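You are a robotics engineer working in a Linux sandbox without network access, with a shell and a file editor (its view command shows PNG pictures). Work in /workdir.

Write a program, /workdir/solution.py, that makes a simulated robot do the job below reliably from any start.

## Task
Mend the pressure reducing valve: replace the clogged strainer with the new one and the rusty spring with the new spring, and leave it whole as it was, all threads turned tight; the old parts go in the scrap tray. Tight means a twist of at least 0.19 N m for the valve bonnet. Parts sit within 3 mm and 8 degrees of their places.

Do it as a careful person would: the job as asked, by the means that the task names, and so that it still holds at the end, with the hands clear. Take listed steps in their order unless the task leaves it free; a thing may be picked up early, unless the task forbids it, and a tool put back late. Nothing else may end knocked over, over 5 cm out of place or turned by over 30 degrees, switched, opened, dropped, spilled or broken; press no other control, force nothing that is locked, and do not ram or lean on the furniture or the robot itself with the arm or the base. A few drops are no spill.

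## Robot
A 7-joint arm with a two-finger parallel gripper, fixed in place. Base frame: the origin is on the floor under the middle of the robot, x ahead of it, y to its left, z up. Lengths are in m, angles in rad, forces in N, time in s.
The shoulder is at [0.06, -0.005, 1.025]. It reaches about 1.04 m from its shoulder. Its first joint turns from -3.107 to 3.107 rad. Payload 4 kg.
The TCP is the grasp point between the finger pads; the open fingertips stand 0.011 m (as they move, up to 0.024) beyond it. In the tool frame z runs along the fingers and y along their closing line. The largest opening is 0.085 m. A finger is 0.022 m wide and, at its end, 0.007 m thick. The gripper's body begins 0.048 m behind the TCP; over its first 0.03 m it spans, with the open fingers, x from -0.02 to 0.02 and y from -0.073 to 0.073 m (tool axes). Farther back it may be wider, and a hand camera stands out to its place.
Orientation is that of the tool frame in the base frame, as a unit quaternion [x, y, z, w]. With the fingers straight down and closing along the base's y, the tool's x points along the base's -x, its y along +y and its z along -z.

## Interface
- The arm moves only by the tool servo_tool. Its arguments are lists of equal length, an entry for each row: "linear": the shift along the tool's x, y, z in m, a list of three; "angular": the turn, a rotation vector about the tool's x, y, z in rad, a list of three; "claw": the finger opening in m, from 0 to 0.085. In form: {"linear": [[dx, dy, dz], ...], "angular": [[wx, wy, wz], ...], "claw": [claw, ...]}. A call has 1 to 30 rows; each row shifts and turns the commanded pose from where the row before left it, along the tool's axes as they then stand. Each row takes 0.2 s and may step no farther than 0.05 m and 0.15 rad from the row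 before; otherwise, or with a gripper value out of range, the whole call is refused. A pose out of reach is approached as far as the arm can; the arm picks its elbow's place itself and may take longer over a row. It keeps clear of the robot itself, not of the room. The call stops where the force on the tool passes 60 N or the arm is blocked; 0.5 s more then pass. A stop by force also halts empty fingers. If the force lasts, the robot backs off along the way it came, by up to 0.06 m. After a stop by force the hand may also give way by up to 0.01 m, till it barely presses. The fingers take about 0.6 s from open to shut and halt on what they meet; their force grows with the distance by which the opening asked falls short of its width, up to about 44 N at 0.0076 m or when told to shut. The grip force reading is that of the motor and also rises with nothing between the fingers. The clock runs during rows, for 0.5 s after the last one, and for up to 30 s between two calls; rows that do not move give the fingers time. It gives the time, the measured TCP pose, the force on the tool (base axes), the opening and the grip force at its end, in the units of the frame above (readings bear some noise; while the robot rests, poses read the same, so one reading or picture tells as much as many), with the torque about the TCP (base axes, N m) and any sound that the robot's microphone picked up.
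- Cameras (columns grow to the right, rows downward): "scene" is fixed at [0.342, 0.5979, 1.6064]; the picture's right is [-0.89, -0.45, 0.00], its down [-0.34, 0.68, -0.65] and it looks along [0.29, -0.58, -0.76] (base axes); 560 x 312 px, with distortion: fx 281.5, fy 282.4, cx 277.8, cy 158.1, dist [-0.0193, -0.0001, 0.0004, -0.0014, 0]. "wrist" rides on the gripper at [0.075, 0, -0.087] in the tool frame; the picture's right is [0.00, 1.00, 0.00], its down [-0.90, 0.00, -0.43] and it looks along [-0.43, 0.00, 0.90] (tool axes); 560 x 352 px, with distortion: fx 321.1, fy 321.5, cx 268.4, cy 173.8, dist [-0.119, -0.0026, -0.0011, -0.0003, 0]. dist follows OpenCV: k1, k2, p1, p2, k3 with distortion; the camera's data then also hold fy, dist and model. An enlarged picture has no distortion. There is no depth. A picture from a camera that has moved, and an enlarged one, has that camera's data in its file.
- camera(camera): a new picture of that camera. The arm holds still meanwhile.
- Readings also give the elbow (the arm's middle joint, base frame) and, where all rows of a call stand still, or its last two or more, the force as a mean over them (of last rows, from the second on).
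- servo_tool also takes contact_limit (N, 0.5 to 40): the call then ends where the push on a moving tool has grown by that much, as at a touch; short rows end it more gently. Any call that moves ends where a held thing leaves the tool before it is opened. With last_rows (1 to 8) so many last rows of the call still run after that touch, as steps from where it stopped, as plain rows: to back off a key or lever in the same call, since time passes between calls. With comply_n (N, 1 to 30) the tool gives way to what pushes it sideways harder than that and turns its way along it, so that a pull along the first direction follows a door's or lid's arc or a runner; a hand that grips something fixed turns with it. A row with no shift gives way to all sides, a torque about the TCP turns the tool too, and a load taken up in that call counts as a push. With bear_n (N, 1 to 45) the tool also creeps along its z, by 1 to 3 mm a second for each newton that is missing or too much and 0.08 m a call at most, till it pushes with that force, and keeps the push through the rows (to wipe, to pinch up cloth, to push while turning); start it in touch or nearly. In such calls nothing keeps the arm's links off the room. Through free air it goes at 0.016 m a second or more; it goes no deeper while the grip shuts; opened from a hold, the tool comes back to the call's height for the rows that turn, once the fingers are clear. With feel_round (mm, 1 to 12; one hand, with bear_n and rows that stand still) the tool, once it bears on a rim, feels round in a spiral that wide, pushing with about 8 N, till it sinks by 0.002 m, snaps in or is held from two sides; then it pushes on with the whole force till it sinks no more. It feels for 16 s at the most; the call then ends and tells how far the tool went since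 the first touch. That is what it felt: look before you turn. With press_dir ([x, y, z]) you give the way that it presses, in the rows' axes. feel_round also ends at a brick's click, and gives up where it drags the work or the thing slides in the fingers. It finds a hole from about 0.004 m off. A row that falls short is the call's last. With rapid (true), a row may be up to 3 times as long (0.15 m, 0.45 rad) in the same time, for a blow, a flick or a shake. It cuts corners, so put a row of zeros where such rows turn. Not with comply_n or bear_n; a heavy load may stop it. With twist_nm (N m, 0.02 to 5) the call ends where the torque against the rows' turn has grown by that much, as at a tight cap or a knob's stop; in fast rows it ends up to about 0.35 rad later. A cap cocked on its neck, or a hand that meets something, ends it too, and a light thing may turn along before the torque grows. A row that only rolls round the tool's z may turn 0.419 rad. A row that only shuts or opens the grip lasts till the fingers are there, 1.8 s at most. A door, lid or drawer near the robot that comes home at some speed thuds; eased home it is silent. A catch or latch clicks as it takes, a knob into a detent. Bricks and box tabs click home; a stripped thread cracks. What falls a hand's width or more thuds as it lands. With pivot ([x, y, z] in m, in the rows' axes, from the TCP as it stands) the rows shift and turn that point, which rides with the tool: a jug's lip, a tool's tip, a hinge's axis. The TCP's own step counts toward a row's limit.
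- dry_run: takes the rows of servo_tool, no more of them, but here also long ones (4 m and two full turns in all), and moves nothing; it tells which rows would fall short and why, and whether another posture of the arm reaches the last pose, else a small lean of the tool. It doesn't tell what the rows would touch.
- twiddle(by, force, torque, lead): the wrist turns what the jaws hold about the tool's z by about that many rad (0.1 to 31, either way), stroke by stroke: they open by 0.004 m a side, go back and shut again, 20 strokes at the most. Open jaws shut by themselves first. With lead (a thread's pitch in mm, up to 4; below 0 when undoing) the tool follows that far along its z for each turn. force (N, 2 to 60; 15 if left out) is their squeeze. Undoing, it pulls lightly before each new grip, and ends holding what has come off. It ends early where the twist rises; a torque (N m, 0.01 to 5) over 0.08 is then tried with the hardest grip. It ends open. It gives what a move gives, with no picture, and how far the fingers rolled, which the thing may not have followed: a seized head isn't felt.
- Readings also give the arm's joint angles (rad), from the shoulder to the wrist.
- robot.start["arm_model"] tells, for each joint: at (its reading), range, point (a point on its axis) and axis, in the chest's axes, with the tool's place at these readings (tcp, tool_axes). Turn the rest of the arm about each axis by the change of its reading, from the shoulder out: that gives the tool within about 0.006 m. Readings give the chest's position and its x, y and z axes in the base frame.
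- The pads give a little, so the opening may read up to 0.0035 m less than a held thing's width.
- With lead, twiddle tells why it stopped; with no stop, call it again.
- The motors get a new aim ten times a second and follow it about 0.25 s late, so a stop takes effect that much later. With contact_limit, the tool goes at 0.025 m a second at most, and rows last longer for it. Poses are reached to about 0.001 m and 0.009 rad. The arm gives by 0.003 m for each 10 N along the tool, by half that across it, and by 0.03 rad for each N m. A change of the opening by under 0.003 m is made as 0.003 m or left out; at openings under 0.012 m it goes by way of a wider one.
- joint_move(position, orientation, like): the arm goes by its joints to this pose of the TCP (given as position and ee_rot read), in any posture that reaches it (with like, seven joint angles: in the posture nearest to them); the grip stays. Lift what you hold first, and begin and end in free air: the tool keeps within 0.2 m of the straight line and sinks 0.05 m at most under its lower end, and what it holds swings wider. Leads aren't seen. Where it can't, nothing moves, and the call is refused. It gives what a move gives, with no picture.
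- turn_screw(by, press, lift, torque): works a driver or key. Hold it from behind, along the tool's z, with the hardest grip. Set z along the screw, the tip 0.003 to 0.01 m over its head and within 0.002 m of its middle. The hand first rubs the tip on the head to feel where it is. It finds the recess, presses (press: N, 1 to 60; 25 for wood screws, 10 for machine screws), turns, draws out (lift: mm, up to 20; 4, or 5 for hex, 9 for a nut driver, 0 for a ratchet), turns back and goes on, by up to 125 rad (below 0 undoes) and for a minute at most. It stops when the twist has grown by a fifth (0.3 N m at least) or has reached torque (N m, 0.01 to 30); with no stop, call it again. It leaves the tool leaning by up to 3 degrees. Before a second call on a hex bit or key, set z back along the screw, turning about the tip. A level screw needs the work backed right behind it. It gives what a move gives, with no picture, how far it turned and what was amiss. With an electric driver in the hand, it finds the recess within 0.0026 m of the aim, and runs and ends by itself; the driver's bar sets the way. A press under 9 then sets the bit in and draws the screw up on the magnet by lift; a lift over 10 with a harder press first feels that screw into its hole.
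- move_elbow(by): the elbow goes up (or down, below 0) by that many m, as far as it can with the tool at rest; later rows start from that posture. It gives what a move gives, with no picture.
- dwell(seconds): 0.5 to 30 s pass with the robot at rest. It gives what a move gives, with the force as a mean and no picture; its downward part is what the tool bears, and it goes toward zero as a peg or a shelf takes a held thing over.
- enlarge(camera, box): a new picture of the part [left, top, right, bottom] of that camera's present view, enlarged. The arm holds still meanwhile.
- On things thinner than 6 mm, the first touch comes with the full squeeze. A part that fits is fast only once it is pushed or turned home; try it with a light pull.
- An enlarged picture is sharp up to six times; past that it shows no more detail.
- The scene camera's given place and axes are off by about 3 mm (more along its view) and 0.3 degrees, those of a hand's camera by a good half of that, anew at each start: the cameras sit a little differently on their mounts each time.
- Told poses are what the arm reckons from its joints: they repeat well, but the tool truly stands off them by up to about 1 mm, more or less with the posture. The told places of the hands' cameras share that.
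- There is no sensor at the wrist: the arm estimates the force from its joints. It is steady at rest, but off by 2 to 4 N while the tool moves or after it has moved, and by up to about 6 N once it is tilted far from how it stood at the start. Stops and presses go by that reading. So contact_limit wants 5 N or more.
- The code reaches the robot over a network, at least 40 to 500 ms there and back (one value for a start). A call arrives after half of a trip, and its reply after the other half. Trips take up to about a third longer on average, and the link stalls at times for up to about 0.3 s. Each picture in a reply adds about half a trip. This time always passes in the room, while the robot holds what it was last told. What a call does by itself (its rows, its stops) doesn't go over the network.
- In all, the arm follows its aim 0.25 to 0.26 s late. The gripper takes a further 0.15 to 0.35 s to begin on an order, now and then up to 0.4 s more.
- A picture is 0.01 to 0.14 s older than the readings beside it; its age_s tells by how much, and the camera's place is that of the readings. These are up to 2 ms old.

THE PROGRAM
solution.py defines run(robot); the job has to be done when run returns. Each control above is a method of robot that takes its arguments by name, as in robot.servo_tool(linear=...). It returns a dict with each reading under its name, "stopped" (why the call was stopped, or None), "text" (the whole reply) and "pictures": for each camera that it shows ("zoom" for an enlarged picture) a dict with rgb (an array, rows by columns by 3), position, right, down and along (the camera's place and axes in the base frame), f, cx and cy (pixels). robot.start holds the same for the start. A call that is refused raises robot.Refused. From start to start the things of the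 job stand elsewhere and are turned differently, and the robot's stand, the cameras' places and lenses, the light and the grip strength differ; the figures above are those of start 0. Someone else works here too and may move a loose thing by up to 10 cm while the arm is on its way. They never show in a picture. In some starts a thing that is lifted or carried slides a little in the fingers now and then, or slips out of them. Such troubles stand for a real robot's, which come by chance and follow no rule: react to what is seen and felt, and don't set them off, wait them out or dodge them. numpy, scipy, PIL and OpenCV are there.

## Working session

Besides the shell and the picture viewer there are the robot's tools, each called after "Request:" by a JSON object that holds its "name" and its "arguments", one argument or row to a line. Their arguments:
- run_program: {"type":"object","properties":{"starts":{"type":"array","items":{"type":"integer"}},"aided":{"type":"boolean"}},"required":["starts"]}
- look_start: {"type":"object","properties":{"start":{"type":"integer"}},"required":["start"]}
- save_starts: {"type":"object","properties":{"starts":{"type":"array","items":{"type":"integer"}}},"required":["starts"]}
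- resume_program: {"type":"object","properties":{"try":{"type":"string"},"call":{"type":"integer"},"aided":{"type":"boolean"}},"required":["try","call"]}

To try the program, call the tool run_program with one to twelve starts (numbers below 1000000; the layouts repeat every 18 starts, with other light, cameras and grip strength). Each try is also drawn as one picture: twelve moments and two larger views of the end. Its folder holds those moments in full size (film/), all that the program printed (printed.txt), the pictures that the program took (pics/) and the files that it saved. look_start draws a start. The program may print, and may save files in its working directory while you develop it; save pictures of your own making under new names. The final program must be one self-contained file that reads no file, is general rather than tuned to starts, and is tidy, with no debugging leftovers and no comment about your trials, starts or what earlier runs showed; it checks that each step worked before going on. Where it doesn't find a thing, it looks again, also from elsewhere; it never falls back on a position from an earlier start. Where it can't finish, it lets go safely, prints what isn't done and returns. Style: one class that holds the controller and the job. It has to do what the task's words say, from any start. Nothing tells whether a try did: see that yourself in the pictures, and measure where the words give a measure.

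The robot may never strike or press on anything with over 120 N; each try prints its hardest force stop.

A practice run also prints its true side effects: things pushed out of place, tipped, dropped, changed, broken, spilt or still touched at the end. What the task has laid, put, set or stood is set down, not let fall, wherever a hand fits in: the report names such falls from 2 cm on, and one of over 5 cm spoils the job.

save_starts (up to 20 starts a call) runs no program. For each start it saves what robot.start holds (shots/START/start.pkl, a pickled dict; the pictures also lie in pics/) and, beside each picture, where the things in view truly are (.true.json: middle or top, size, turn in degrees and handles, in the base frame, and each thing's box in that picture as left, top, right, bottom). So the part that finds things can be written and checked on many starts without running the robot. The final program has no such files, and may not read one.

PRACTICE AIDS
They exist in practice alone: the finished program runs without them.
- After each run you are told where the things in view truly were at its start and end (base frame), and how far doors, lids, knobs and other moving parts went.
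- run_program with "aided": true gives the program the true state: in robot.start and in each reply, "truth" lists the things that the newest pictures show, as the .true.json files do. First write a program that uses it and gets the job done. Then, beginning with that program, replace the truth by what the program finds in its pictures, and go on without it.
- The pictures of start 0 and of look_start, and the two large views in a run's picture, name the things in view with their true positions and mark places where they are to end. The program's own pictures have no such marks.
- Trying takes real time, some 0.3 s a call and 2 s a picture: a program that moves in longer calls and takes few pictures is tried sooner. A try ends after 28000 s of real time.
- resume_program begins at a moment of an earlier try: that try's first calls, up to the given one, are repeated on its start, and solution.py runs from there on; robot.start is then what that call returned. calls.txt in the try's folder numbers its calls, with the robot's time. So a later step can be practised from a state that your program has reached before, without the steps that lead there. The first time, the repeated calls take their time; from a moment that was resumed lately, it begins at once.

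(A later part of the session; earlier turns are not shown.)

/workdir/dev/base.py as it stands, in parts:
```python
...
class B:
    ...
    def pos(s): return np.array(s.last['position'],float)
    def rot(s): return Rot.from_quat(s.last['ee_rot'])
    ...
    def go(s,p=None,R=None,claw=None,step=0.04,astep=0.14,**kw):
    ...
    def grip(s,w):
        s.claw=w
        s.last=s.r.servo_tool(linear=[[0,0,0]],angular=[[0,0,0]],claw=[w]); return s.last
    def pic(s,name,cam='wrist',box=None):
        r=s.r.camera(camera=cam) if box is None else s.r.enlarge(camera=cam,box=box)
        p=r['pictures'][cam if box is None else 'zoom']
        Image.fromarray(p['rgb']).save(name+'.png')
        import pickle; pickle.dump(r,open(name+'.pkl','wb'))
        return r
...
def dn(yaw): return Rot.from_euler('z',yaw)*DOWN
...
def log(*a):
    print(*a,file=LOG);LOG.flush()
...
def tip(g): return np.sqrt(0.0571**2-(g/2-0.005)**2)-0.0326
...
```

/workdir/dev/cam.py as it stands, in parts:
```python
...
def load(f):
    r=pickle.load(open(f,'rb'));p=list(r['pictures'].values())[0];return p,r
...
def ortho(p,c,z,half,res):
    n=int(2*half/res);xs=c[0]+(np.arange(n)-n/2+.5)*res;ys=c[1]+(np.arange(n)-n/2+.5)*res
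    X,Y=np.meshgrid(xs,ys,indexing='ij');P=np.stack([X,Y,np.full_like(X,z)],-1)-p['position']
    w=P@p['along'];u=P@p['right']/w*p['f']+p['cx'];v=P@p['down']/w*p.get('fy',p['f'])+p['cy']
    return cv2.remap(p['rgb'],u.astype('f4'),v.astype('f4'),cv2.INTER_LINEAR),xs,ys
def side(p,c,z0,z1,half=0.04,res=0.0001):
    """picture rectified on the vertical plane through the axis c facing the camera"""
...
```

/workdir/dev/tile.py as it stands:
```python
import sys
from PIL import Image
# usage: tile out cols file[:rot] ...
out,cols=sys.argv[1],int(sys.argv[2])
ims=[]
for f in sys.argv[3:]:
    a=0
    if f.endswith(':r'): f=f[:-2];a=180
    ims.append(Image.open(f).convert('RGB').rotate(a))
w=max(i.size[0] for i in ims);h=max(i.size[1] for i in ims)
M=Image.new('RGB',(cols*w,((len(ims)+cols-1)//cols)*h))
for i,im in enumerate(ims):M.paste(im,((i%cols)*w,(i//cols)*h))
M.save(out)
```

```bash
cd /workdir; cat > dev/e11.py <<'E'
def run(robot):
    b=B(robot);R=dn(np.pi)
    seen={}
    def watch(tag,held=None):
        for t in b.last['truth']:
            if 'centre' not in t: continue
            n=t['name']
            if n==held:
                rel=b.rot().inv().apply(np.array(t['centre'])-b.pos())*1000
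                cur=np.r_[rel,t['tilt']/2];key='H'+n
            else: cur=np.r_[np.array(t['centre'])*1000,t['tilt']/2];key=n
            if 'shirt' in n or 'sock' in n: continue
            if key in seen and np.abs(cur-seen[key]).max()>1.6: log(b.last['time'],tag,key,seen[key].round(1),'->',cur.round(1),b.last['finger_gap'],b.last['stopped'] or '')
            if key not in seen or np.abs(cur-seen[key]).max()>1.6: seen[key]=cur
    watch0=b.last;
    for t in b.last['truth']:
        if 'centre' in t: seen[t['name']]=np.r_[np.array(t['centre'])*1000,t['tilt']/2]
    b.last=robot.joint_move(position=[0.45,0,1.15],orientation=R.as_quat().tolist(),like=[0,0.3,0,1.3,0,1.5,0]);watch('jm')
    b.pic('wide')
    T={t['name']:t for t in b.last['truth']}
    v=np.array(T['valve bonnet']['centre'])
    for name,w,ins in [('new strainer',0.037,0.013),('new spring',0.025,0.02)]:
        t=T[name]
        if t['tilt']>5: continue
        xy=t['centre'][:2]
        b.go([xy[0],xy[1],0.95],R,claw=0.085);watch('over '+name)
        b.go([xy[0],xy[1],0.84],R);watch('hover');b.pic('h_'+name[4:],'wrist',[168,100,368,300])
        xy=(seen[name][:2]/1000);z=t['foot_top_z'][1]-ins+tip(w)
        b.claw=w+0.015
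        b.fine(np.array([xy[0],xy[1],z+0.035]),R);watch('above');b.go([xy[0],xy[1],z],R,step=0.01,contact_limit=8);watch('down')
        b.grip(0);watch('grip',name);log(name,'grip',b.last['finger_gap'],b.last['grip_force'])
        b.pic('g_'+name[4:],'wrist',[168,150,368,350])
        b.go(b.pos()+[0,0,0.03],step=0.01);watch('lift',name)
        for k in range(2):
            b.go([xy[0],xy[1],0.95],R);watch('up',name)
            b.go([v[0]-0.08,v[1]+0.07,0.95],R);watch('carry',name)
            b.pic(f'c{k}_'+name[4:],'wrist',[168,150,368,350])
            b.go([xy[0],xy[1],0.95],R);watch('carry back',name)
            b.go([xy[0],xy[1],z+0.03],R);watch('lower',name)
        b.go([xy[0],xy[1],z-0.002],R,step=0.004,contact_limit=6);watch('put',name)
        b.grip(w+0.015);b.go([xy[0],xy[1],0.95],R);watch('left')
E
cat dev/base.py dev/e11.py > solution.py
```

```text
(no output)
```

Request:
{"name": "run_program", "arguments": {
  "starts": [0,2,5,6,7,8,9,10,11,12,13,14],
  "aided": true
}}

```text
start 0: the program ran to its end; ended at 72 s after 44 calls; force stops 0; side effects: none; picture: runs/017_start0/film.png
truly, at the start (base frame, m): new strainer middle [0.56, 0.128, 0.774], turned -139.0 degrees; new spring middle [0.624, 0.012, 0.777], turned 49.0 degrees; valve bonnet middle [0.665, -0.16, 0.853], turned -90.0 degrees; scrap top [0.665, 0.305, 0.744], turned -62.0 degrees
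truly, at the end (base frame, m): new strainer middle [0.561, 0.128, 0.774], turned -140.0 degrees; new spring middle [0.624, 0.012, 0.777], turned 49.0 degrees; valve bonnet middle [0.665, -0.16, 0.853], turned -90.0 degrees; scrap top [0.665, 0.305, 0.744], turned -62.0 degrees; spares board middle [0.656, 0.066, 0.748], turned -85.0 degrees; reducing valve stand middle [0.665, -0.16, 0.775], turned -90.0 degrees; scrap tray middle [0.665, 0.305, 0.755], turned -62.0 degrees; reducing valve leaflet middle [0.967, 0.084, 0.873], turned -87.0 degrees

start 2: the program ran to its end; ended at 68 s after 48 calls; force stops 0; side effects: none; picture: runs/017_start2/film.png
truly, at the start (base frame, m): new strainer middle [0.533, 0.127, 0.774], turned 102.0 degrees; new spring middle [0.47, 0.041, 0.777], turned 146.0 degrees; valve bonnet middle [0.565, -0.16, 0.853], turned -90.0 degrees; scrap top [0.575, 0.308, 0.744], turned -69.0 degrees; scrap tray middle [0.575, 0.308, 0.755], turned -69.0 degrees; spares board middle [0.57, 0.091, 0.748], turned -87.0 degrees
truly, at the end (base frame, m): new strainer middle [0.533, 0.127, 0.774], turned 103.0 degrees; new spring middle [0.471, 0.04, 0.777], turned 145.0 degrees; valve bonnet middle [0.565, -0.16, 0.853], turned -90.0 degrees; scrap top [0.575, 0.308, 0.744], turned -69.0 degrees; spares board middle [0.57, 0.091, 0.748], turned -87.0 degrees; reducing valve stand middle [0.565, -0.16, 0.775], turned -90.0 degrees; scrap tray middle [0.575, 0.308, 0.755], turned -69.0 degrees; reducing valve leaflet middle [0.835, 0.075, 0.873], turned -89.0 degrees

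start 5: the program ran to its end; ended at 71 s after 46 calls; force stops 0; side effects: none; picture: runs/017_start5/film.png
truly, at the start (base frame, m): new strainer middle [0.567, 0.134, 0.774], turned -82.0 degrees; new spring middle [0.505, 0.039, 0.777], turned 93.0 degrees; valve bonnet middle [0.615, -0.16, 0.853], turned -90.0 degrees; scrap top [0.621, 0.323, 0.744], turned -86.0 degrees
truly, at the end (base frame, m): new strainer middle [0.567, 0.134, 0.774], turned -83.0 degrees; new spring middle [0.506, 0.039, 0.777], turned 94.0 degrees; valve bonnet middle [0.615, -0.16, 0.853], turned -90.0 degrees; scrap top [0.621, 0.323, 0.744], turned -86.0 degrees; spares board middle [0.621, 0.08, 0.748], turned -96.0 degrees; reducing valve stand middle [0.615, -0.16, 0.775], turned -90.0 degrees; scrap tray middle [0.621, 0.323, 0.755], turned -86.0 degrees; reducing valve leaflet middle [0.875, -0.034, 0.873], turned -89.0 degrees

start 6: the program ran to its end; ended at 65 s after 48 calls; force stops 0; side effects: none; picture: runs/017_start6/film.png
truly, at the start (base frame, m): new strainer middle [0.567, 0.191, 0.774], turned 75.0 degrees; new spring middle [0.573, 0.101, 0.777], turned 107.0 degrees; valve bonnet middle [0.665, -0.11, 0.853], turned -90.0 degrees; scrap top [0.704, 0.321, 0.744], turned -87.0 degrees
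truly, at the end (base frame, m): new strainer middle [0.567, 0.192, 0.774], turned 75.0 degrees; new spring middle [0.574, 0.102, 0.777], turned 107.0 degrees; valve bonnet middle [0.665, -0.11, 0.853], turned -90.0 degrees; scrap top [0.704, 0.321, 0.744], turned -87.0 degrees; spares board middle [0.674, 0.134, 0.748], turned -86.0 degrees; reducing valve stand middle [0.665, -0.11, 0.775], turned -90.0 degrees; scrap tray middle [0.704, 0.321, 0.755], turned -87.0 degrees; reducing valve leaflet middle [0.961, 0.151, 0.873], turned -82.0 degrees

start 7: the program ran to its end; ended at 71 s after 52 calls; force stops 0; side effects: none; picture: runs/017_start7/film.png
truly, at the start (base frame, m): new strainer middle [0.633, -0.014, 0.774], turned 179.0 degrees; new spring middle [0.569, -0.076, 0.777], turned -38.0 degrees; valve bonnet middle [0.665, -0.26, 0.853], turned -90.0 degrees; scrap top [0.67, 0.197, 0.744], turned -68.0 degrees
truly, at the end (base frame, m): new strainer middle [0.634, -0.014, 0.774], turned 179.0 degrees; new spring middle [0.594, -0.017, 0.777], turned -39.0 degrees; valve bonnet middle [0.665, -0.26, 0.853], turned -90.0 degrees; scrap top [0.67, 0.197, 0.744], turned -68.0 degrees; spares board middle [0.686, -0.018, 0.748], turned -89.0 degrees; reducing valve stand middle [0.665, -0.26, 0.775], turned -90.0 degrees; scrap tray middle [0.67, 0.197, 0.755], turned -68.0 degrees; reducing valve leaflet middle [0.938, -0.094, 0.873], turned -88.0 degrees

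start 8: the program ran to its end; ended at 71 s after 53 calls; force stops 0; side effects: none; picture: runs/017_start8/film.png
truly, at the start (base frame, m): new strainer middle [0.59, 0.108, 0.774], turned 41.0 degrees; new spring middle [0.631, -0.027, 0.777], turned 132.0 degrees; valve bonnet middle [0.665, -0.21, 0.853], turned -90.0 degrees; scrap top [0.64, 0.274, 0.744], turned -86.0 degrees
truly, at the end (base frame, m): new strainer middle [0.59, 0.107, 0.774], turned 40.0 degrees; new spring middle [0.631, -0.026, 0.777], turned 133.0 degrees; valve bonnet middle [0.665, -0.21, 0.853], turned -90.0 degrees; scrap top [0.64, 0.274, 0.744], turned -86.0 degrees; spares board middle [0.675, 0.025, 0.748], turned -90.0 degrees; reducing valve stand middle [0.665, -0.21, 0.775], turned -90.0 degrees; reducing valve leaflet middle [0.948, -0.016, 0.873], turned -92.0 degrees; scrap tray middle [0.64, 0.274, 0.755], turned -86.0 degrees

start 9: the program ran to its end; ended at 63 s after 49 calls; force stops 0; side effects: none; picture: runs/017_start9/film.png
truly, at the start (base frame, m): new strainer middle [0.507, 0.09, 0.774], turned -3.0 degrees; new spring middle [0.533, -0.055, 0.777], turned -152.0 degrees; valve bonnet middle [0.615, -0.21, 0.853], turned -90.0 degrees; scrap top [0.63, 0.254, 0.744], turned -74.0 degrees
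truly, at the end (base frame, m): new strainer middle [0.507, 0.09, 0.774], turned -2.0 degrees; new spring middle [0.534, -0.055, 0.777], turned -152.0 degrees; valve bonnet middle [0.615, -0.21, 0.853], turned -90.0 degrees; scrap top [0.63, 0.254, 0.744], turned -74.0 degrees; spares board middle [0.627, 0.03, 0.748], turned -89.0 degrees; reducing valve stand middle [0.615, -0.21, 0.775], turned -90.0 degrees; scrap tray middle [0.63, 0.254, 0.755], turned -74.0 degrees; reducing valve leaflet middle [0.901, 0.035, 0.873], turned -101.0 degrees

start 10: the program ran to its end; ended at 65 s after 45 calls; force stops 0; side effects: none; picture: runs/017_start10/film.png
truly, at the start (base frame, m): new strainer middle [0.48, 0.047, 0.774], turned 105.0 degrees; new spring middle [0.423, -0.002, 0.777], turned 116.0 degrees; valve bonnet middle [0.515, -0.21, 0.853], turned -90.0 degrees; scrap top [0.503, 0.259, 0.744], turned -89.0 degrees; scrap tray middle [0.503, 0.259, 0.755], turned -89.0 degrees; spares board middle [0.527, 0.039, 0.748], turned -85.0 degrees
truly, at the end (base frame, m): new strainer middle [0.48, 0.047, 0.774], turned 105.0 degrees; new spring middle [0.423, -0.001, 0.777], turned 115.0 degrees; valve bonnet middle [0.515, -0.21, 0.853], turned -90.0 degrees; scrap top [0.503, 0.259, 0.744], turned -89.0 degrees; spares board middle [0.527, 0.039, 0.748], turned -85.0 degrees; reducing valve stand middle [0.515, -0.21, 0.775], turned -90.0 degrees; scrap tray middle [0.503, 0.259, 0.755], turned -89.0 degrees; reducing valve leaflet middle [0.792, 0.031, 0.873], turned -91.0 degrees

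start 11: the program ran to its end; ended at 76 s after 49 calls; force stops 0; side effects: none; picture: runs/017_start11/film.png
truly, at the start (base frame, m): new strainer middle [0.571, 0.144, 0.774], turned -97.0 degrees; new spring middle [0.629, 0.006, 0.777], turned 163.0 degrees; valve bonnet middle [0.665, -0.16, 0.853], turned -90.0 degrees; scrap top [0.671, 0.312, 0.744], turned -87.0 degrees
truly, at the end (base frame, m): new strainer middle [0.571, 0.144, 0.774], turned -96.0 degrees; new spring middle [0.63, 0.007, 0.777], turned 162.0 degrees; valve bonnet middle [0.665, -0.16, 0.853], turned -90.0 degrees; scrap top [0.671, 0.312, 0.744], turned -87.0 degrees; spares board middle [0.686, 0.083, 0.748], turned -91.0 degrees; reducing valve stand middle [0.665, -0.16, 0.775], turned -90.0 degrees; reducing valve leaflet middle [0.951, 0.138, 0.873], turned -98.0 degrees; scrap tray middle [0.671, 0.312, 0.755], turned -87.0 degrees

start 12: the program ran to its end; ended at 66 s after 51 calls; force stops 0; side effects: none; picture: runs/017_start12/film.png
truly, at the start (base frame, m): new strainer middle [0.581, 0.049, 0.774], turned 119.0 degrees; new spring middle [0.551, -0.058, 0.777], turned -95.0 degrees; valve bonnet middle [0.615, -0.26, 0.853], turned -90.0 degrees; scrap top [0.635, 0.218, 0.744], turned -87.0 degrees
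truly, at the end (base frame, m): new strainer middle [0.582, 0.049, 0.774], turned 120.0 degrees; new spring middle [0.55, -0.057, 0.777], turned -96.0 degrees; valve bonnet middle [0.615, -0.26, 0.853], turned -90.0 degrees; scrap top [0.635, 0.218, 0.744], turned -87.0 degrees; spares board middle [0.634, -0.025, 0.748], turned -95.0 degrees; reducing valve stand middle [0.615, -0.26, 0.775], turned -90.0 degrees; scrap tray middle [0.635, 0.218, 0.755], turned -87.0 degrees; reducing valve leaflet middle [0.923, -0.087, 0.873], turned -85.0 degrees

start 13: the program ran to its end; ended at 87 s after 47 calls; force stops 0; side effects: none; picture: runs/017_start13/film.png
truly, at the start (base frame, m): new strainer middle [0.476, 0.104, 0.774], turned -11.0 degrees; new spring middle [0.415, 0.13, 0.777], turned -16.0 degrees; valve bonnet middle [0.515, -0.16, 0.853], turned -90.0 degrees; scrap top [0.471, 0.29, 0.744], turned -91.0 degrees; reducing valve stand middle [0.515, -0.16, 0.775], turned -90.0 degrees
truly, at the end (base frame, m): new strainer middle [0.476, 0.103, 0.774], turned -11.0 degrees; new spring middle [0.464, 0.141, 0.769], turned 143.0 degrees; valve bonnet middle [0.515, -0.16, 0.853], turned -90.0 degrees; scrap top [0.471, 0.29, 0.744], turned -91.0 degrees; spares board middle [0.523, 0.087, 0.748], turned -85.0 degrees; scrap tray middle [0.471, 0.29, 0.755], turned -91.0 degrees; reducing valve stand middle [0.515, -0.16, 0.775], turned -90.0 degrees; reducing valve leaflet middle [0.796, 0.123, 0.873], turned -81.0 degrees

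start 14: the program ran to its end; ended at 69 s after 46 calls; force stops 0; side effects: none; picture: runs/017_start14/film.png
truly, at the start (base frame, m): new strainer middle [0.583, 0.071, 0.774], turned 5.0 degrees; new spring middle [0.634, 0.013, 0.777], turned -86.0 degrees; valve bonnet middle [0.665, -0.16, 0.853], turned -90.0 degrees; scrap top [0.658, 0.312, 0.744], turned -58.0 degrees
truly, at the end (base frame, m): new strainer middle [0.583, 0.07, 0.774], turned 5.0 degrees; new spring middle [0.634, 0.013, 0.777], turned -86.0 degrees; valve bonnet middle [0.665, -0.16, 0.853], turned -90.0 degrees; scrap top [0.658, 0.312, 0.744], turned -58.0 degrees; spares board middle [0.686, 0.079, 0.748], turned -91.0 degrees; reducing valve stand middle [0.665, -0.16, 0.775], turned -90.0 degrees; reducing valve leaflet middle [0.941, 0.063, 0.873], turned -85.0 degrees; scrap tray middle [0.658, 0.312, 0.755], turned -58.0 degrees
```

```bash
cd /workdir; for d in runs/017*; do echo $d; cut -c1-170 $d/log.txt; done
```

```text
runs/017_start0
new strainer grip 0.0384 43.6
new spring grip 0.026 44.0
runs/017_start10
new strainer grip 0.0384 21.8
new spring grip 0.0256 22.0
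runs/017_start11
new strainer grip 0.038 26.4
new spring grip 0.026 26.9
runs/017_start12
new strainer grip 0.0371 24.0
new spring grip 0.0259 23.5
runs/017_start13
new strainer grip 0.0384 30.8
new spring grip 0.0259 30.4
64.2 up Hnew spring [ 0.2  0.2 24.2  0. ] -> [ 42.4 -15.7 181.1  45. ] 0.0 stopped in row 3: the held thing left the tool; the commanded pose is now the measured one
66.3 carry Hnew spring [ 42.4 -15.7 181.1  45. ] -> [  28.7 -230.4  182.5   45. ] 0.0 
69.8 carry back Hnew spring [  28.7 -230.4  182.5   45. ] -> [ 49.5 -12.  180.2  45. ] 0.0 
71.3 lower Hnew spring [ 49.5 -12.  180.2  45. ] -> [ 48.5 -12.2  61.5  45. ] 0.0 
72.9 up Hnew spring [ 48.5 -12.2  61.5  45. ] -> [ 49.1 -11.2 180.9  45. ] 0.0 
75.7 carry Hnew spring [ 49.1 -11.2 180.9  45. ] -> [  28.1 -230.1  180.7   45. ] 0.0 
79.2 carry back Hnew spring [  28.1 -230.1  180.7   45. ] -> [ 50.8 -10.8 181.8  45. ] 0.0 
80.7 lower Hnew spring [ 50.8 -10.8 181.8  45. ] -> [ 48.6 -12.2  61.4  45. ] 0.0 
83.2 put Hnew spring [ 48.6 -12.2  61.4  45. ] -> [ 49.6 -11.1  30.4  45. ] 0.0 
86.5 left new spring [415. 130. 777.   0.] -> [464. 141. 769.  45.] 0.0401 
runs/017_start14
new strainer grip 0.0378 26.9
new spring grip 0.0261 26.5
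runs/017_start2
new strainer grip 0.0384 44.5
new spring grip 0.025 44.8
runs/017_start5
new strainer grip 0.0381 38.2
new spring grip 0.0259 37.6
runs/017_start6
new strainer grip 0.0384 39.5
new spring grip 0.0249 39.4
runs/017_start7
new strainer grip 0.0373 39.8
43.4 hover new spring [569. -76. 777.   0.] -> [578. -58. 777.   0.] 0.0851 
49.5 above new spring [578. -58. 777.   0.] -> [595. -23. 777.   0.] 0.0405 
new spring grip 0.0 27.7
54.7 lift Hnew spring [ 16.3 -40.6  40.7   0. ] -> [ 16.  -41.2  71.    0. ] 0.0 
56.0 up Hnew spring [ 16.  -41.2  71.    0. ] -> [ 16.5 -41.3 173.7   0. ] 0.0 
57.5 carry Hnew spring [ 16.5 -41.3 173.7   0. ] -> [  10.  -173.   172.2    0. ] 0.0 
59.3 carry back Hnew spring [  10.  -173.   172.2    0. ] -> [ 14.5 -39.6 172.9   0. ] 0.0 
60.5 lower Hnew spring [ 14.5 -39.6 172.9   0. ] -> [ 15.7 -41.7  54.8   0. ] 0.0 
61.8 up Hnew spring [ 15.7 -41.7  54.8   0. ] -> [ 15.9 -40.9 172.9   0. ] 0.0 
63.2 carry Hnew spring [ 15.9 -40.9 172.9   0. ] -> [  10.1 -171.2  173.5    0. ] 0.0 
65.0 carry back Hnew spring [  10.1 -171.2  173.5    0. ] -> [ 16.4 -42.7 172.6   0. ] 0.0 
66.2 lower Hnew spring [ 16.4 -42.7 172.6   0. ] -> [ 14.6 -41.2  53.6   0. ] 0.0 
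68.5 put Hnew spring [ 14.6 -41.2  53.6   0. ] -> [ 16.3 -41.5  22.7   0. ] 0.0 
71.3 left new spring [595. -23. 777.   0.] -> [594. -17. 777.   0.] 0.04 
runs/017_start8
new strainer grip 0.0384 23.1
new spring grip 0.026 22.9
runs/017_start9
new strainer grip 0.0377 38.1
new spring grip 0.0257 37.7
```

```bash
cd /workdir/dev; python3 - <<'E'
from cam import *
d='../runs/010_start2/'
ims=[]
for n,c,z in [('s_strz',[0.533,0.127],0.757),('s_sprz',[0.47,0.041],0.757)]:
    p,r=load(d+n+'.pkl');cv2.imwrite(n+'.png',side(p,c,z-0.015,z+0.05,0.025,0.0001)[...,::-1])
for n,f,c,z in [('o_str',d+'h_str.pkl',[0.533,0.127],0.791),('o_body','../runs/009_start2/h_body.pkl',[0.565,-0.16],0.81),('o_clog','../runs/009_start2/h_clog.pkl',[0.565,-0.16],0.826)]:
    p,r=load(f);im,xs,ys=ortho(p,c,z,0.03,0.0001)
    im[::50,::4]=(0,0,255);im[::4,::50]=(0,0,255);cv2.imwrite(n+'.png',im[...,::-1])
p,r=load('../runs/008_start2/boardz.pkl')
E
python3 tile.py c.png 3 s_strz.png s_sprz.png o_str.png o_body.png o_clog.png
```

```text
(no output)
```

View /workdir/dev/c.png

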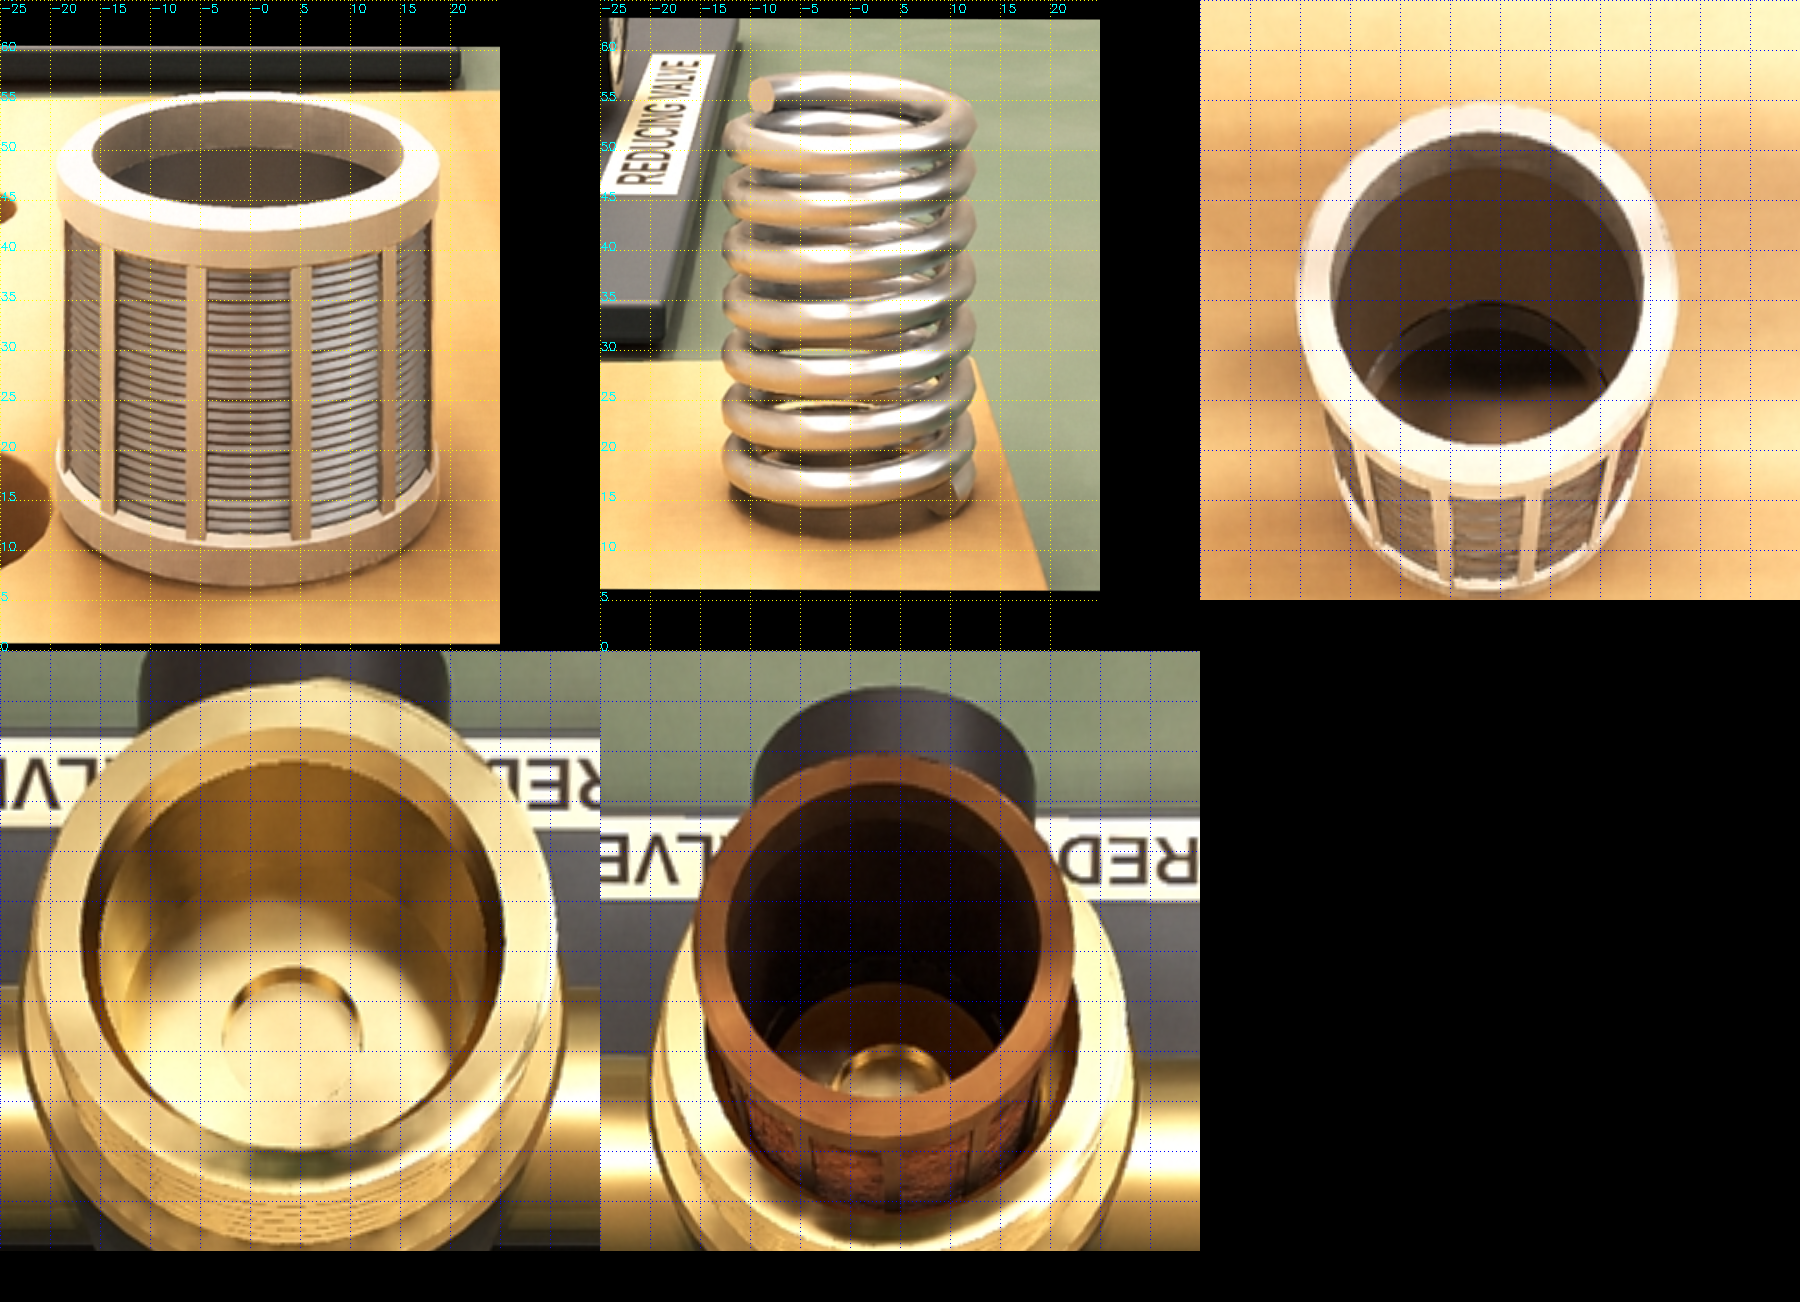

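```bash
cd /workdir; ls; ls dev runs; cat dev/base.py dev/ops.py dev/cam.py dev/kin.py dev/tile.py
```

```text
dev
pics
runs
shots
solution.py
start0
dev:
a.png
b.png
base.py
bonnet.png
c.png
cam.py
cartridge.png
e1.py
e10.py
e11.py
e2.py
e3.py
e4.py
e5.py
e6.py
e7.py
e8.py
e9.py
hand_front.png
hand_side.png
kin.py
m_scene0.png
m_scene1.png
m_wrist0.png
m_wrist1.png
meas.py
mont.py
o_body.png
o_clog.png
o_str.png
ops.py
plate.png
s_cart.png
s_plate.png
s_sprz.png
s_strz.png
tile.py

runs:
002_start1
003_start1
004_start1
005_start1
006_start1
007_start1
007_start2
007_start3
007_start4
008_start2
009_start2
010_start2
011_start2
012_start2
013_start2
014_start2
015_start2
016_start2
017_start0
017_start10
017_start11
017_start12
017_start13
017_start14
017_start2
017_start5
017_start6
017_start7
017_start8
017_start9
import numpy as np, cv2
from scipy.spatial.transform import Rotation as Rot
from PIL import Image
DOWN=Rot.from_quat([0,1,0,0])
class B:
    def __init__(s,robot):
        s.r=robot; s.last=robot.start; s.claw=robot.start['finger_gap'] if robot.start['finger_gap']<0.084 else 0.085; s.n=0
    def pos(s): return np.array(s.last['position'],float)
    def rot(s): return Rot.from_quat(s.last['ee_rot'])
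    def show(s,tag=''):
        l=s.last
        print(tag,'t',l.get('time'),'p',l['position'],'q',l['ee_rot'],'F',l['force'],'M',l['moment'],'gap',l['finger_gap'],l['grip_force'],'j',l.get('joint angles'),'stop',l['stopped'])
    def go(s,p=None,R=None,claw=None,step=0.04,astep=0.14,**kw):
        p0,R0=s.pos(),s.rot()
        p=p0 if p is None else np.array(p,float); R=R0 if R is None else R
        if claw is not None: s.claw=claw
        w=(R0.inv()*R).as_rotvec()
        n=max(1,int(np.ceil(max(np.linalg.norm(p-p0)/step,np.linalg.norm(w)/astep))))
        lin=[];ang=[]
        for i in range(n):
            Ri=R0*Rot.from_rotvec(w*i/n)
            lin.append(Ri.inv().apply((p-p0)/n).tolist());ang.append((w/n).tolist())
        for k in range(0,n,30):
            s.last=s.r.servo_tool(linear=lin[k:k+30],angular=ang[k:k+30],claw=[s.claw]*len(lin[k:k+30]),**kw)
            if s.last['stopped']: break
        return s.last
    def grip(s,w):
        s.claw=w
        s.last=s.r.servo_tool(linear=[[0,0,0]],angular=[[0,0,0]],claw=[w]); return s.last
    def pic(s,name,cam='wrist',box=None):
        r=s.r.camera(camera=cam) if box is None else s.r.enlarge(camera=cam,box=box)
        p=r['pictures'][cam if box is None else 'zoom']
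        Image.fromarray(p['rgb']).save(name+'.png')
        import pickle; pickle.dump(r,open(name+'.pkl','wb'))
        return r
    def look(s,target,direction,dist,up=None,yaw=0):
        """camera looks along direction at target"""
        a=np.array(direction,float);a/=np.linalg.norm(a)
        right=Rot.from_euler('z',yaw).apply([0,1,0]);right=right-a*(right@a);right/=np.linalg.norm(right)
        down=np.cross(a,right)
        C=np.stack([right,down,a],1)
        T=np.stack([[0,1,0],[-0.9029,0,-0.43],[-0.43,0,0.9029]],1)
        R=Rot.from_matrix(C@T.T)
        p=np.array(target)-a*dist-R.apply([0.075,0,-0.087])
        return p,R
    def roll(s,ang,lead=0.002,claw=None,step=0.4,**kw):
        if claw is not None: s.claw=claw
        n=int(np.ceil(abs(ang)/step))
        s.last=s.r.servo_tool(linear=[[0,0,lead*ang/n/2/np.pi]]*n,angular=[[0,0,ang/n]]*n,claw=[s.claw]*n,**kw)
        return s.last
    def room(s): return s.last["joints allow a turn about the tool's z of"]
    def yaw(s):
        x=s.rot().apply([-1,0,0]); return np.arctan2(x[1],x[0])
    def truth(s,name=None,cam='wrist'):
        T=s.r.camera(camera=cam)['truth']
        for t in T:
            if name is None or name in t['name']: print('   ',t)
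def dn(yaw): return Rot.from_euler('z',yaw)*DOWN
LOG=open('log.txt','w')
def log(*a):
    print(*a,file=LOG);LOG.flush()
def _show(s,tag=''):
    l=s.last
    log(tag,'t',l.get('time'),'p',l['position'],'yaw %.2f'%s.yaw(),'F',l['force'],'M',l['moment'],'gap',l['finger_gap'],l['grip_force'],l['stopped'] or '',l.get('sound',''))
B.show=_show
def _truth(s,name=None,cam='wrist'):
    T=s.r.camera(camera=cam)['truth']
    for t in T:
        if name is None or name in t['name']: log('   ',t['name'],t.get('centre'),t.get('yaw'),t.get('tilt'),t.get('foot_top_z'))
    return {t['name']:t for t in T}
B.truth=_truth
def _fine(s,p,R,tol=0.0004):
    for i in range(6):
        s.go(p,R)
        if np.linalg.norm((s.pos()-p)[:2])<tol and abs(s.pos()[2]-p[2])<0.001: break
B.fine=_fine
def tip(g): return np.sqrt(0.0571**2-(g/2-0.005)**2)-0.0326
def unscrew(b,v):
    b.go([v[0],v[1],1.0],dn(np.pi));b.go([v[0],v[1],0.878],dn(np.pi),claw=0.07,step=0.02)
    total=0
    while total<4.2*2*np.pi:
        b.claw=0.06
        b.roll(b.room()[0]-0.15,0)
        b.fine([v[0],v[1],0.878+total/2/np.pi*0.002],dn(b.yaw()))
        b.grip(0)
        a=min(-b.room()[1]-0.15,4.2*2*np.pi-total+1e-6)
        b.roll(-a);b.show('turn')
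        total+=a
        if total<4.2*2*np.pi: b.grip(0.06)
def side(b,t,name,dist=0.2,el=0.25,half=70,yaw=-np.pi/2):
    p0=b.pos();R0=b.rot()
    a=Rot.from_euler('z',yaw).apply([np.cos(el),0,-np.sin(el)])
    p,R=b.look(t,a,dist,yaw=yaw)
    b.go([p[0],p[1],max(p0[2],1.0)],R);b.go(p,R);b.show('side')
    b.pic(name);b.pic(name+'z','wrist',[268-half,174-half,268+half,174+half])
    b.go([p[0],p[1],max(p0[2],1.0)],R);b.go(p0,R0)
def hover(b,xy,ztop,R,name):
    b.go([xy[0],xy[1],max(b.pos()[2],0.95)],R)
    b.go([xy[0],xy[1],ztop+0.04],R);b.pic(name,'wrist',[168,100,368,300])
def take(b,xy,ztip,w,R,name):
    z=ztip+tip(w)
    b.claw=w+0.02
    b.fine(np.array([xy[0],xy[1],z+0.035]),R);b.go([xy[0],xy[1],z],R,step=0.01,contact_limit=8);b.show('at '+name)
    b.fine(np.array([xy[0],xy[1],z]),R)
    b.grip(0);b.show('grip');b.truth(name)
    b.go(b.pos()+[0,0,0.05],step=0.01,contact_limit=15);b.show('lift');b.pic('held_'+name.replace(' ','_'),'wrist',[168,150,368,350]);b.truth(name)
    b.go([xy[0],xy[1],0.96],R)
    return z
def put(b,xy,z,w,R,name):
    b.go([xy[0],xy[1],0.96],R);b.fine(np.array([xy[0],xy[1],z+0.02]),R)
    b.go([xy[0],xy[1],z-0.004],R,step=0.004,contact_limit=6);b.show('put '+name);b.truth(name)
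    b.grip(w+0.02);b.go([xy[0],xy[1],0.96],R);b.truth(name)
import pickle,numpy as np,cv2
def load(f):
    r=pickle.load(open(f,'rb'));p=list(r['pictures'].values())[0];return p,r
def ray(p,u,v):
    return p['along']+p['right']*(u-p['cx'])/p['f']+p['down']*(v-p['cy'])/p.get('fy',p['f'])
def hit(p,u,v,z):
    d=ray(p,u,v);return p['position']+d*(z-p['position'][2])/d[2]
def ortho(p,c,z,half,res):
    n=int(2*half/res);xs=c[0]+(np.arange(n)-n/2+.5)*res;ys=c[1]+(np.arange(n)-n/2+.5)*res
    X,Y=np.meshgrid(xs,ys,indexing='ij');P=np.stack([X,Y,np.full_like(X,z)],-1)-p['position']
    w=P@p['along'];u=P@p['right']/w*p['f']+p['cx'];v=P@p['down']/w*p.get('fy',p['f'])+p['cy']
    return cv2.remap(p['rgb'],u.astype('f4'),v.astype('f4'),cv2.INTER_LINEAR),xs,ys
def side(p,c,z0,z1,half=0.04,res=0.0001):
    """picture rectified on the vertical plane through the axis c facing the camera"""
    d=np.array([c[0],c[1],0])-p['position']*[1,1,0];d/=np.linalg.norm(d);t=np.array([d[1],-d[0],0])
    zs=np.arange(z1,z0,-res);ss=np.arange(-half,half,res)
    P=np.array([c[0],c[1],0])+ss[None,:,None]*t+zs[:,None,None]*np.array([0,0,1.])-p['position']
    w=P@p['along'];u=P@p['right']/w*p['f']+p['cx'];v=P@p['down']/w*p.get('fy',p['f'])+p['cy']
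    im=cv2.remap(p['rgb'],u.astype('f4'),v.astype('f4'),cv2.INTER_LINEAR)
    for k in range(0,len(zs),50):
        im[k,::4]=(255,255,0);cv2.putText(im,'%.0f'%((zs[k]-z0)*1000),(0,k),0,0.4,(0,255,255))
    for k in range(0,len(ss),50):
        im[::4,k]=(255,255,0);cv2.putText(im,'%.0f'%(ss[k]*1000),(k,12),0,0.4,(0,255,255))
    return im
import pickle,numpy as np
from scipy.spatial.transform import Rotation as Rot
from scipy.optimize import least_squares
d=pickle.load(open('/workdir/shots/0/start.pkl','rb'));M=d['arm_model'];chest=np.array(d['chest position'])
lo,hi=np.array(M['range']).T
def fk(q):
    R=np.eye(3);t=np.zeros(3)
    for a,p,ang in zip(M['axis'],M['point'],np.array(q)-M['at']):
        r=Rot.from_rotvec(np.array(a)/np.linalg.norm(a)*ang).as_matrix();t=t+R@(p-r@p);R=R@r
    return R@M['tcp']+t+chest,R@np.array(M['tool_axes']).T
def ik(p,R,q0=[0,0.5,0,1.3,0,1.2,0]):
    q0=np.array(q0,float)
    def f(q):
        P,Q=fk(q);return np.r_[(P-p)*3,Rot.from_matrix(Q@R.T).as_rotvec(),0.01*(q-q0)]
    s=least_squares(f,q0,bounds=(lo+0.05,hi-0.05));return s.x,np.linalg.norm(s.fun[:6])
if __name__=='__main__':
    print(fk([-0.094, 0.55, 0.305, 1.438, -0.169, 1.182, -1.028]),fk([-0.04, 0.183, -0.045, 1.321, 0.007, 1.635, -0.003]))
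    cam=np.array([0.2826,-0.3743,1.6106])
    for P in [[0.5,-0.1,1.2],[0.6,-0.1,1.15],[0.65,0,1.15]]:
        P=np.array(P);d=P-cam;d/=np.linalg.norm(d)
        for zz in [[0.8,0.2,-0.6],[0.8,-0.6,0],[0,1,0],[1,0,0]]:
            z=np.cross(d,np.cross(zz,d));z/=np.linalg.norm(z)
            o=[]
            for ax in (1,0):
                if ax==1: y=-d;x=np.cross(y,z)
                else: x=-d;y=np.cross(z,x)
                q,e=ik(P+0.05*z,np.stack([x,y,z],1));o+=[q.round(1),round(e,3)]
            print(P,z.round(2),*o)
import sys
from PIL import Image
# usage: tile out cols file[:rot] ...
out,cols=sys.argv[1],int(sys.argv[2])
ims=[]
for f in sys.argv[3:]:
    a=0
    if f.endswith(':r'): f=f[:-2];a=180
    ims.append(Image.open(f).convert('RGB').rotate(a))
w=max(i.size[0] for i in ims);h=max(i.size[1] for i in ims)
M=Image.new('RGB',(cols*w,((len(ims)+cols-1)//cols)*h))
for i,im in enumerate(ims):M.paste(im,((i%cols)*w,(i//cols)*h))
M.save(out)
```

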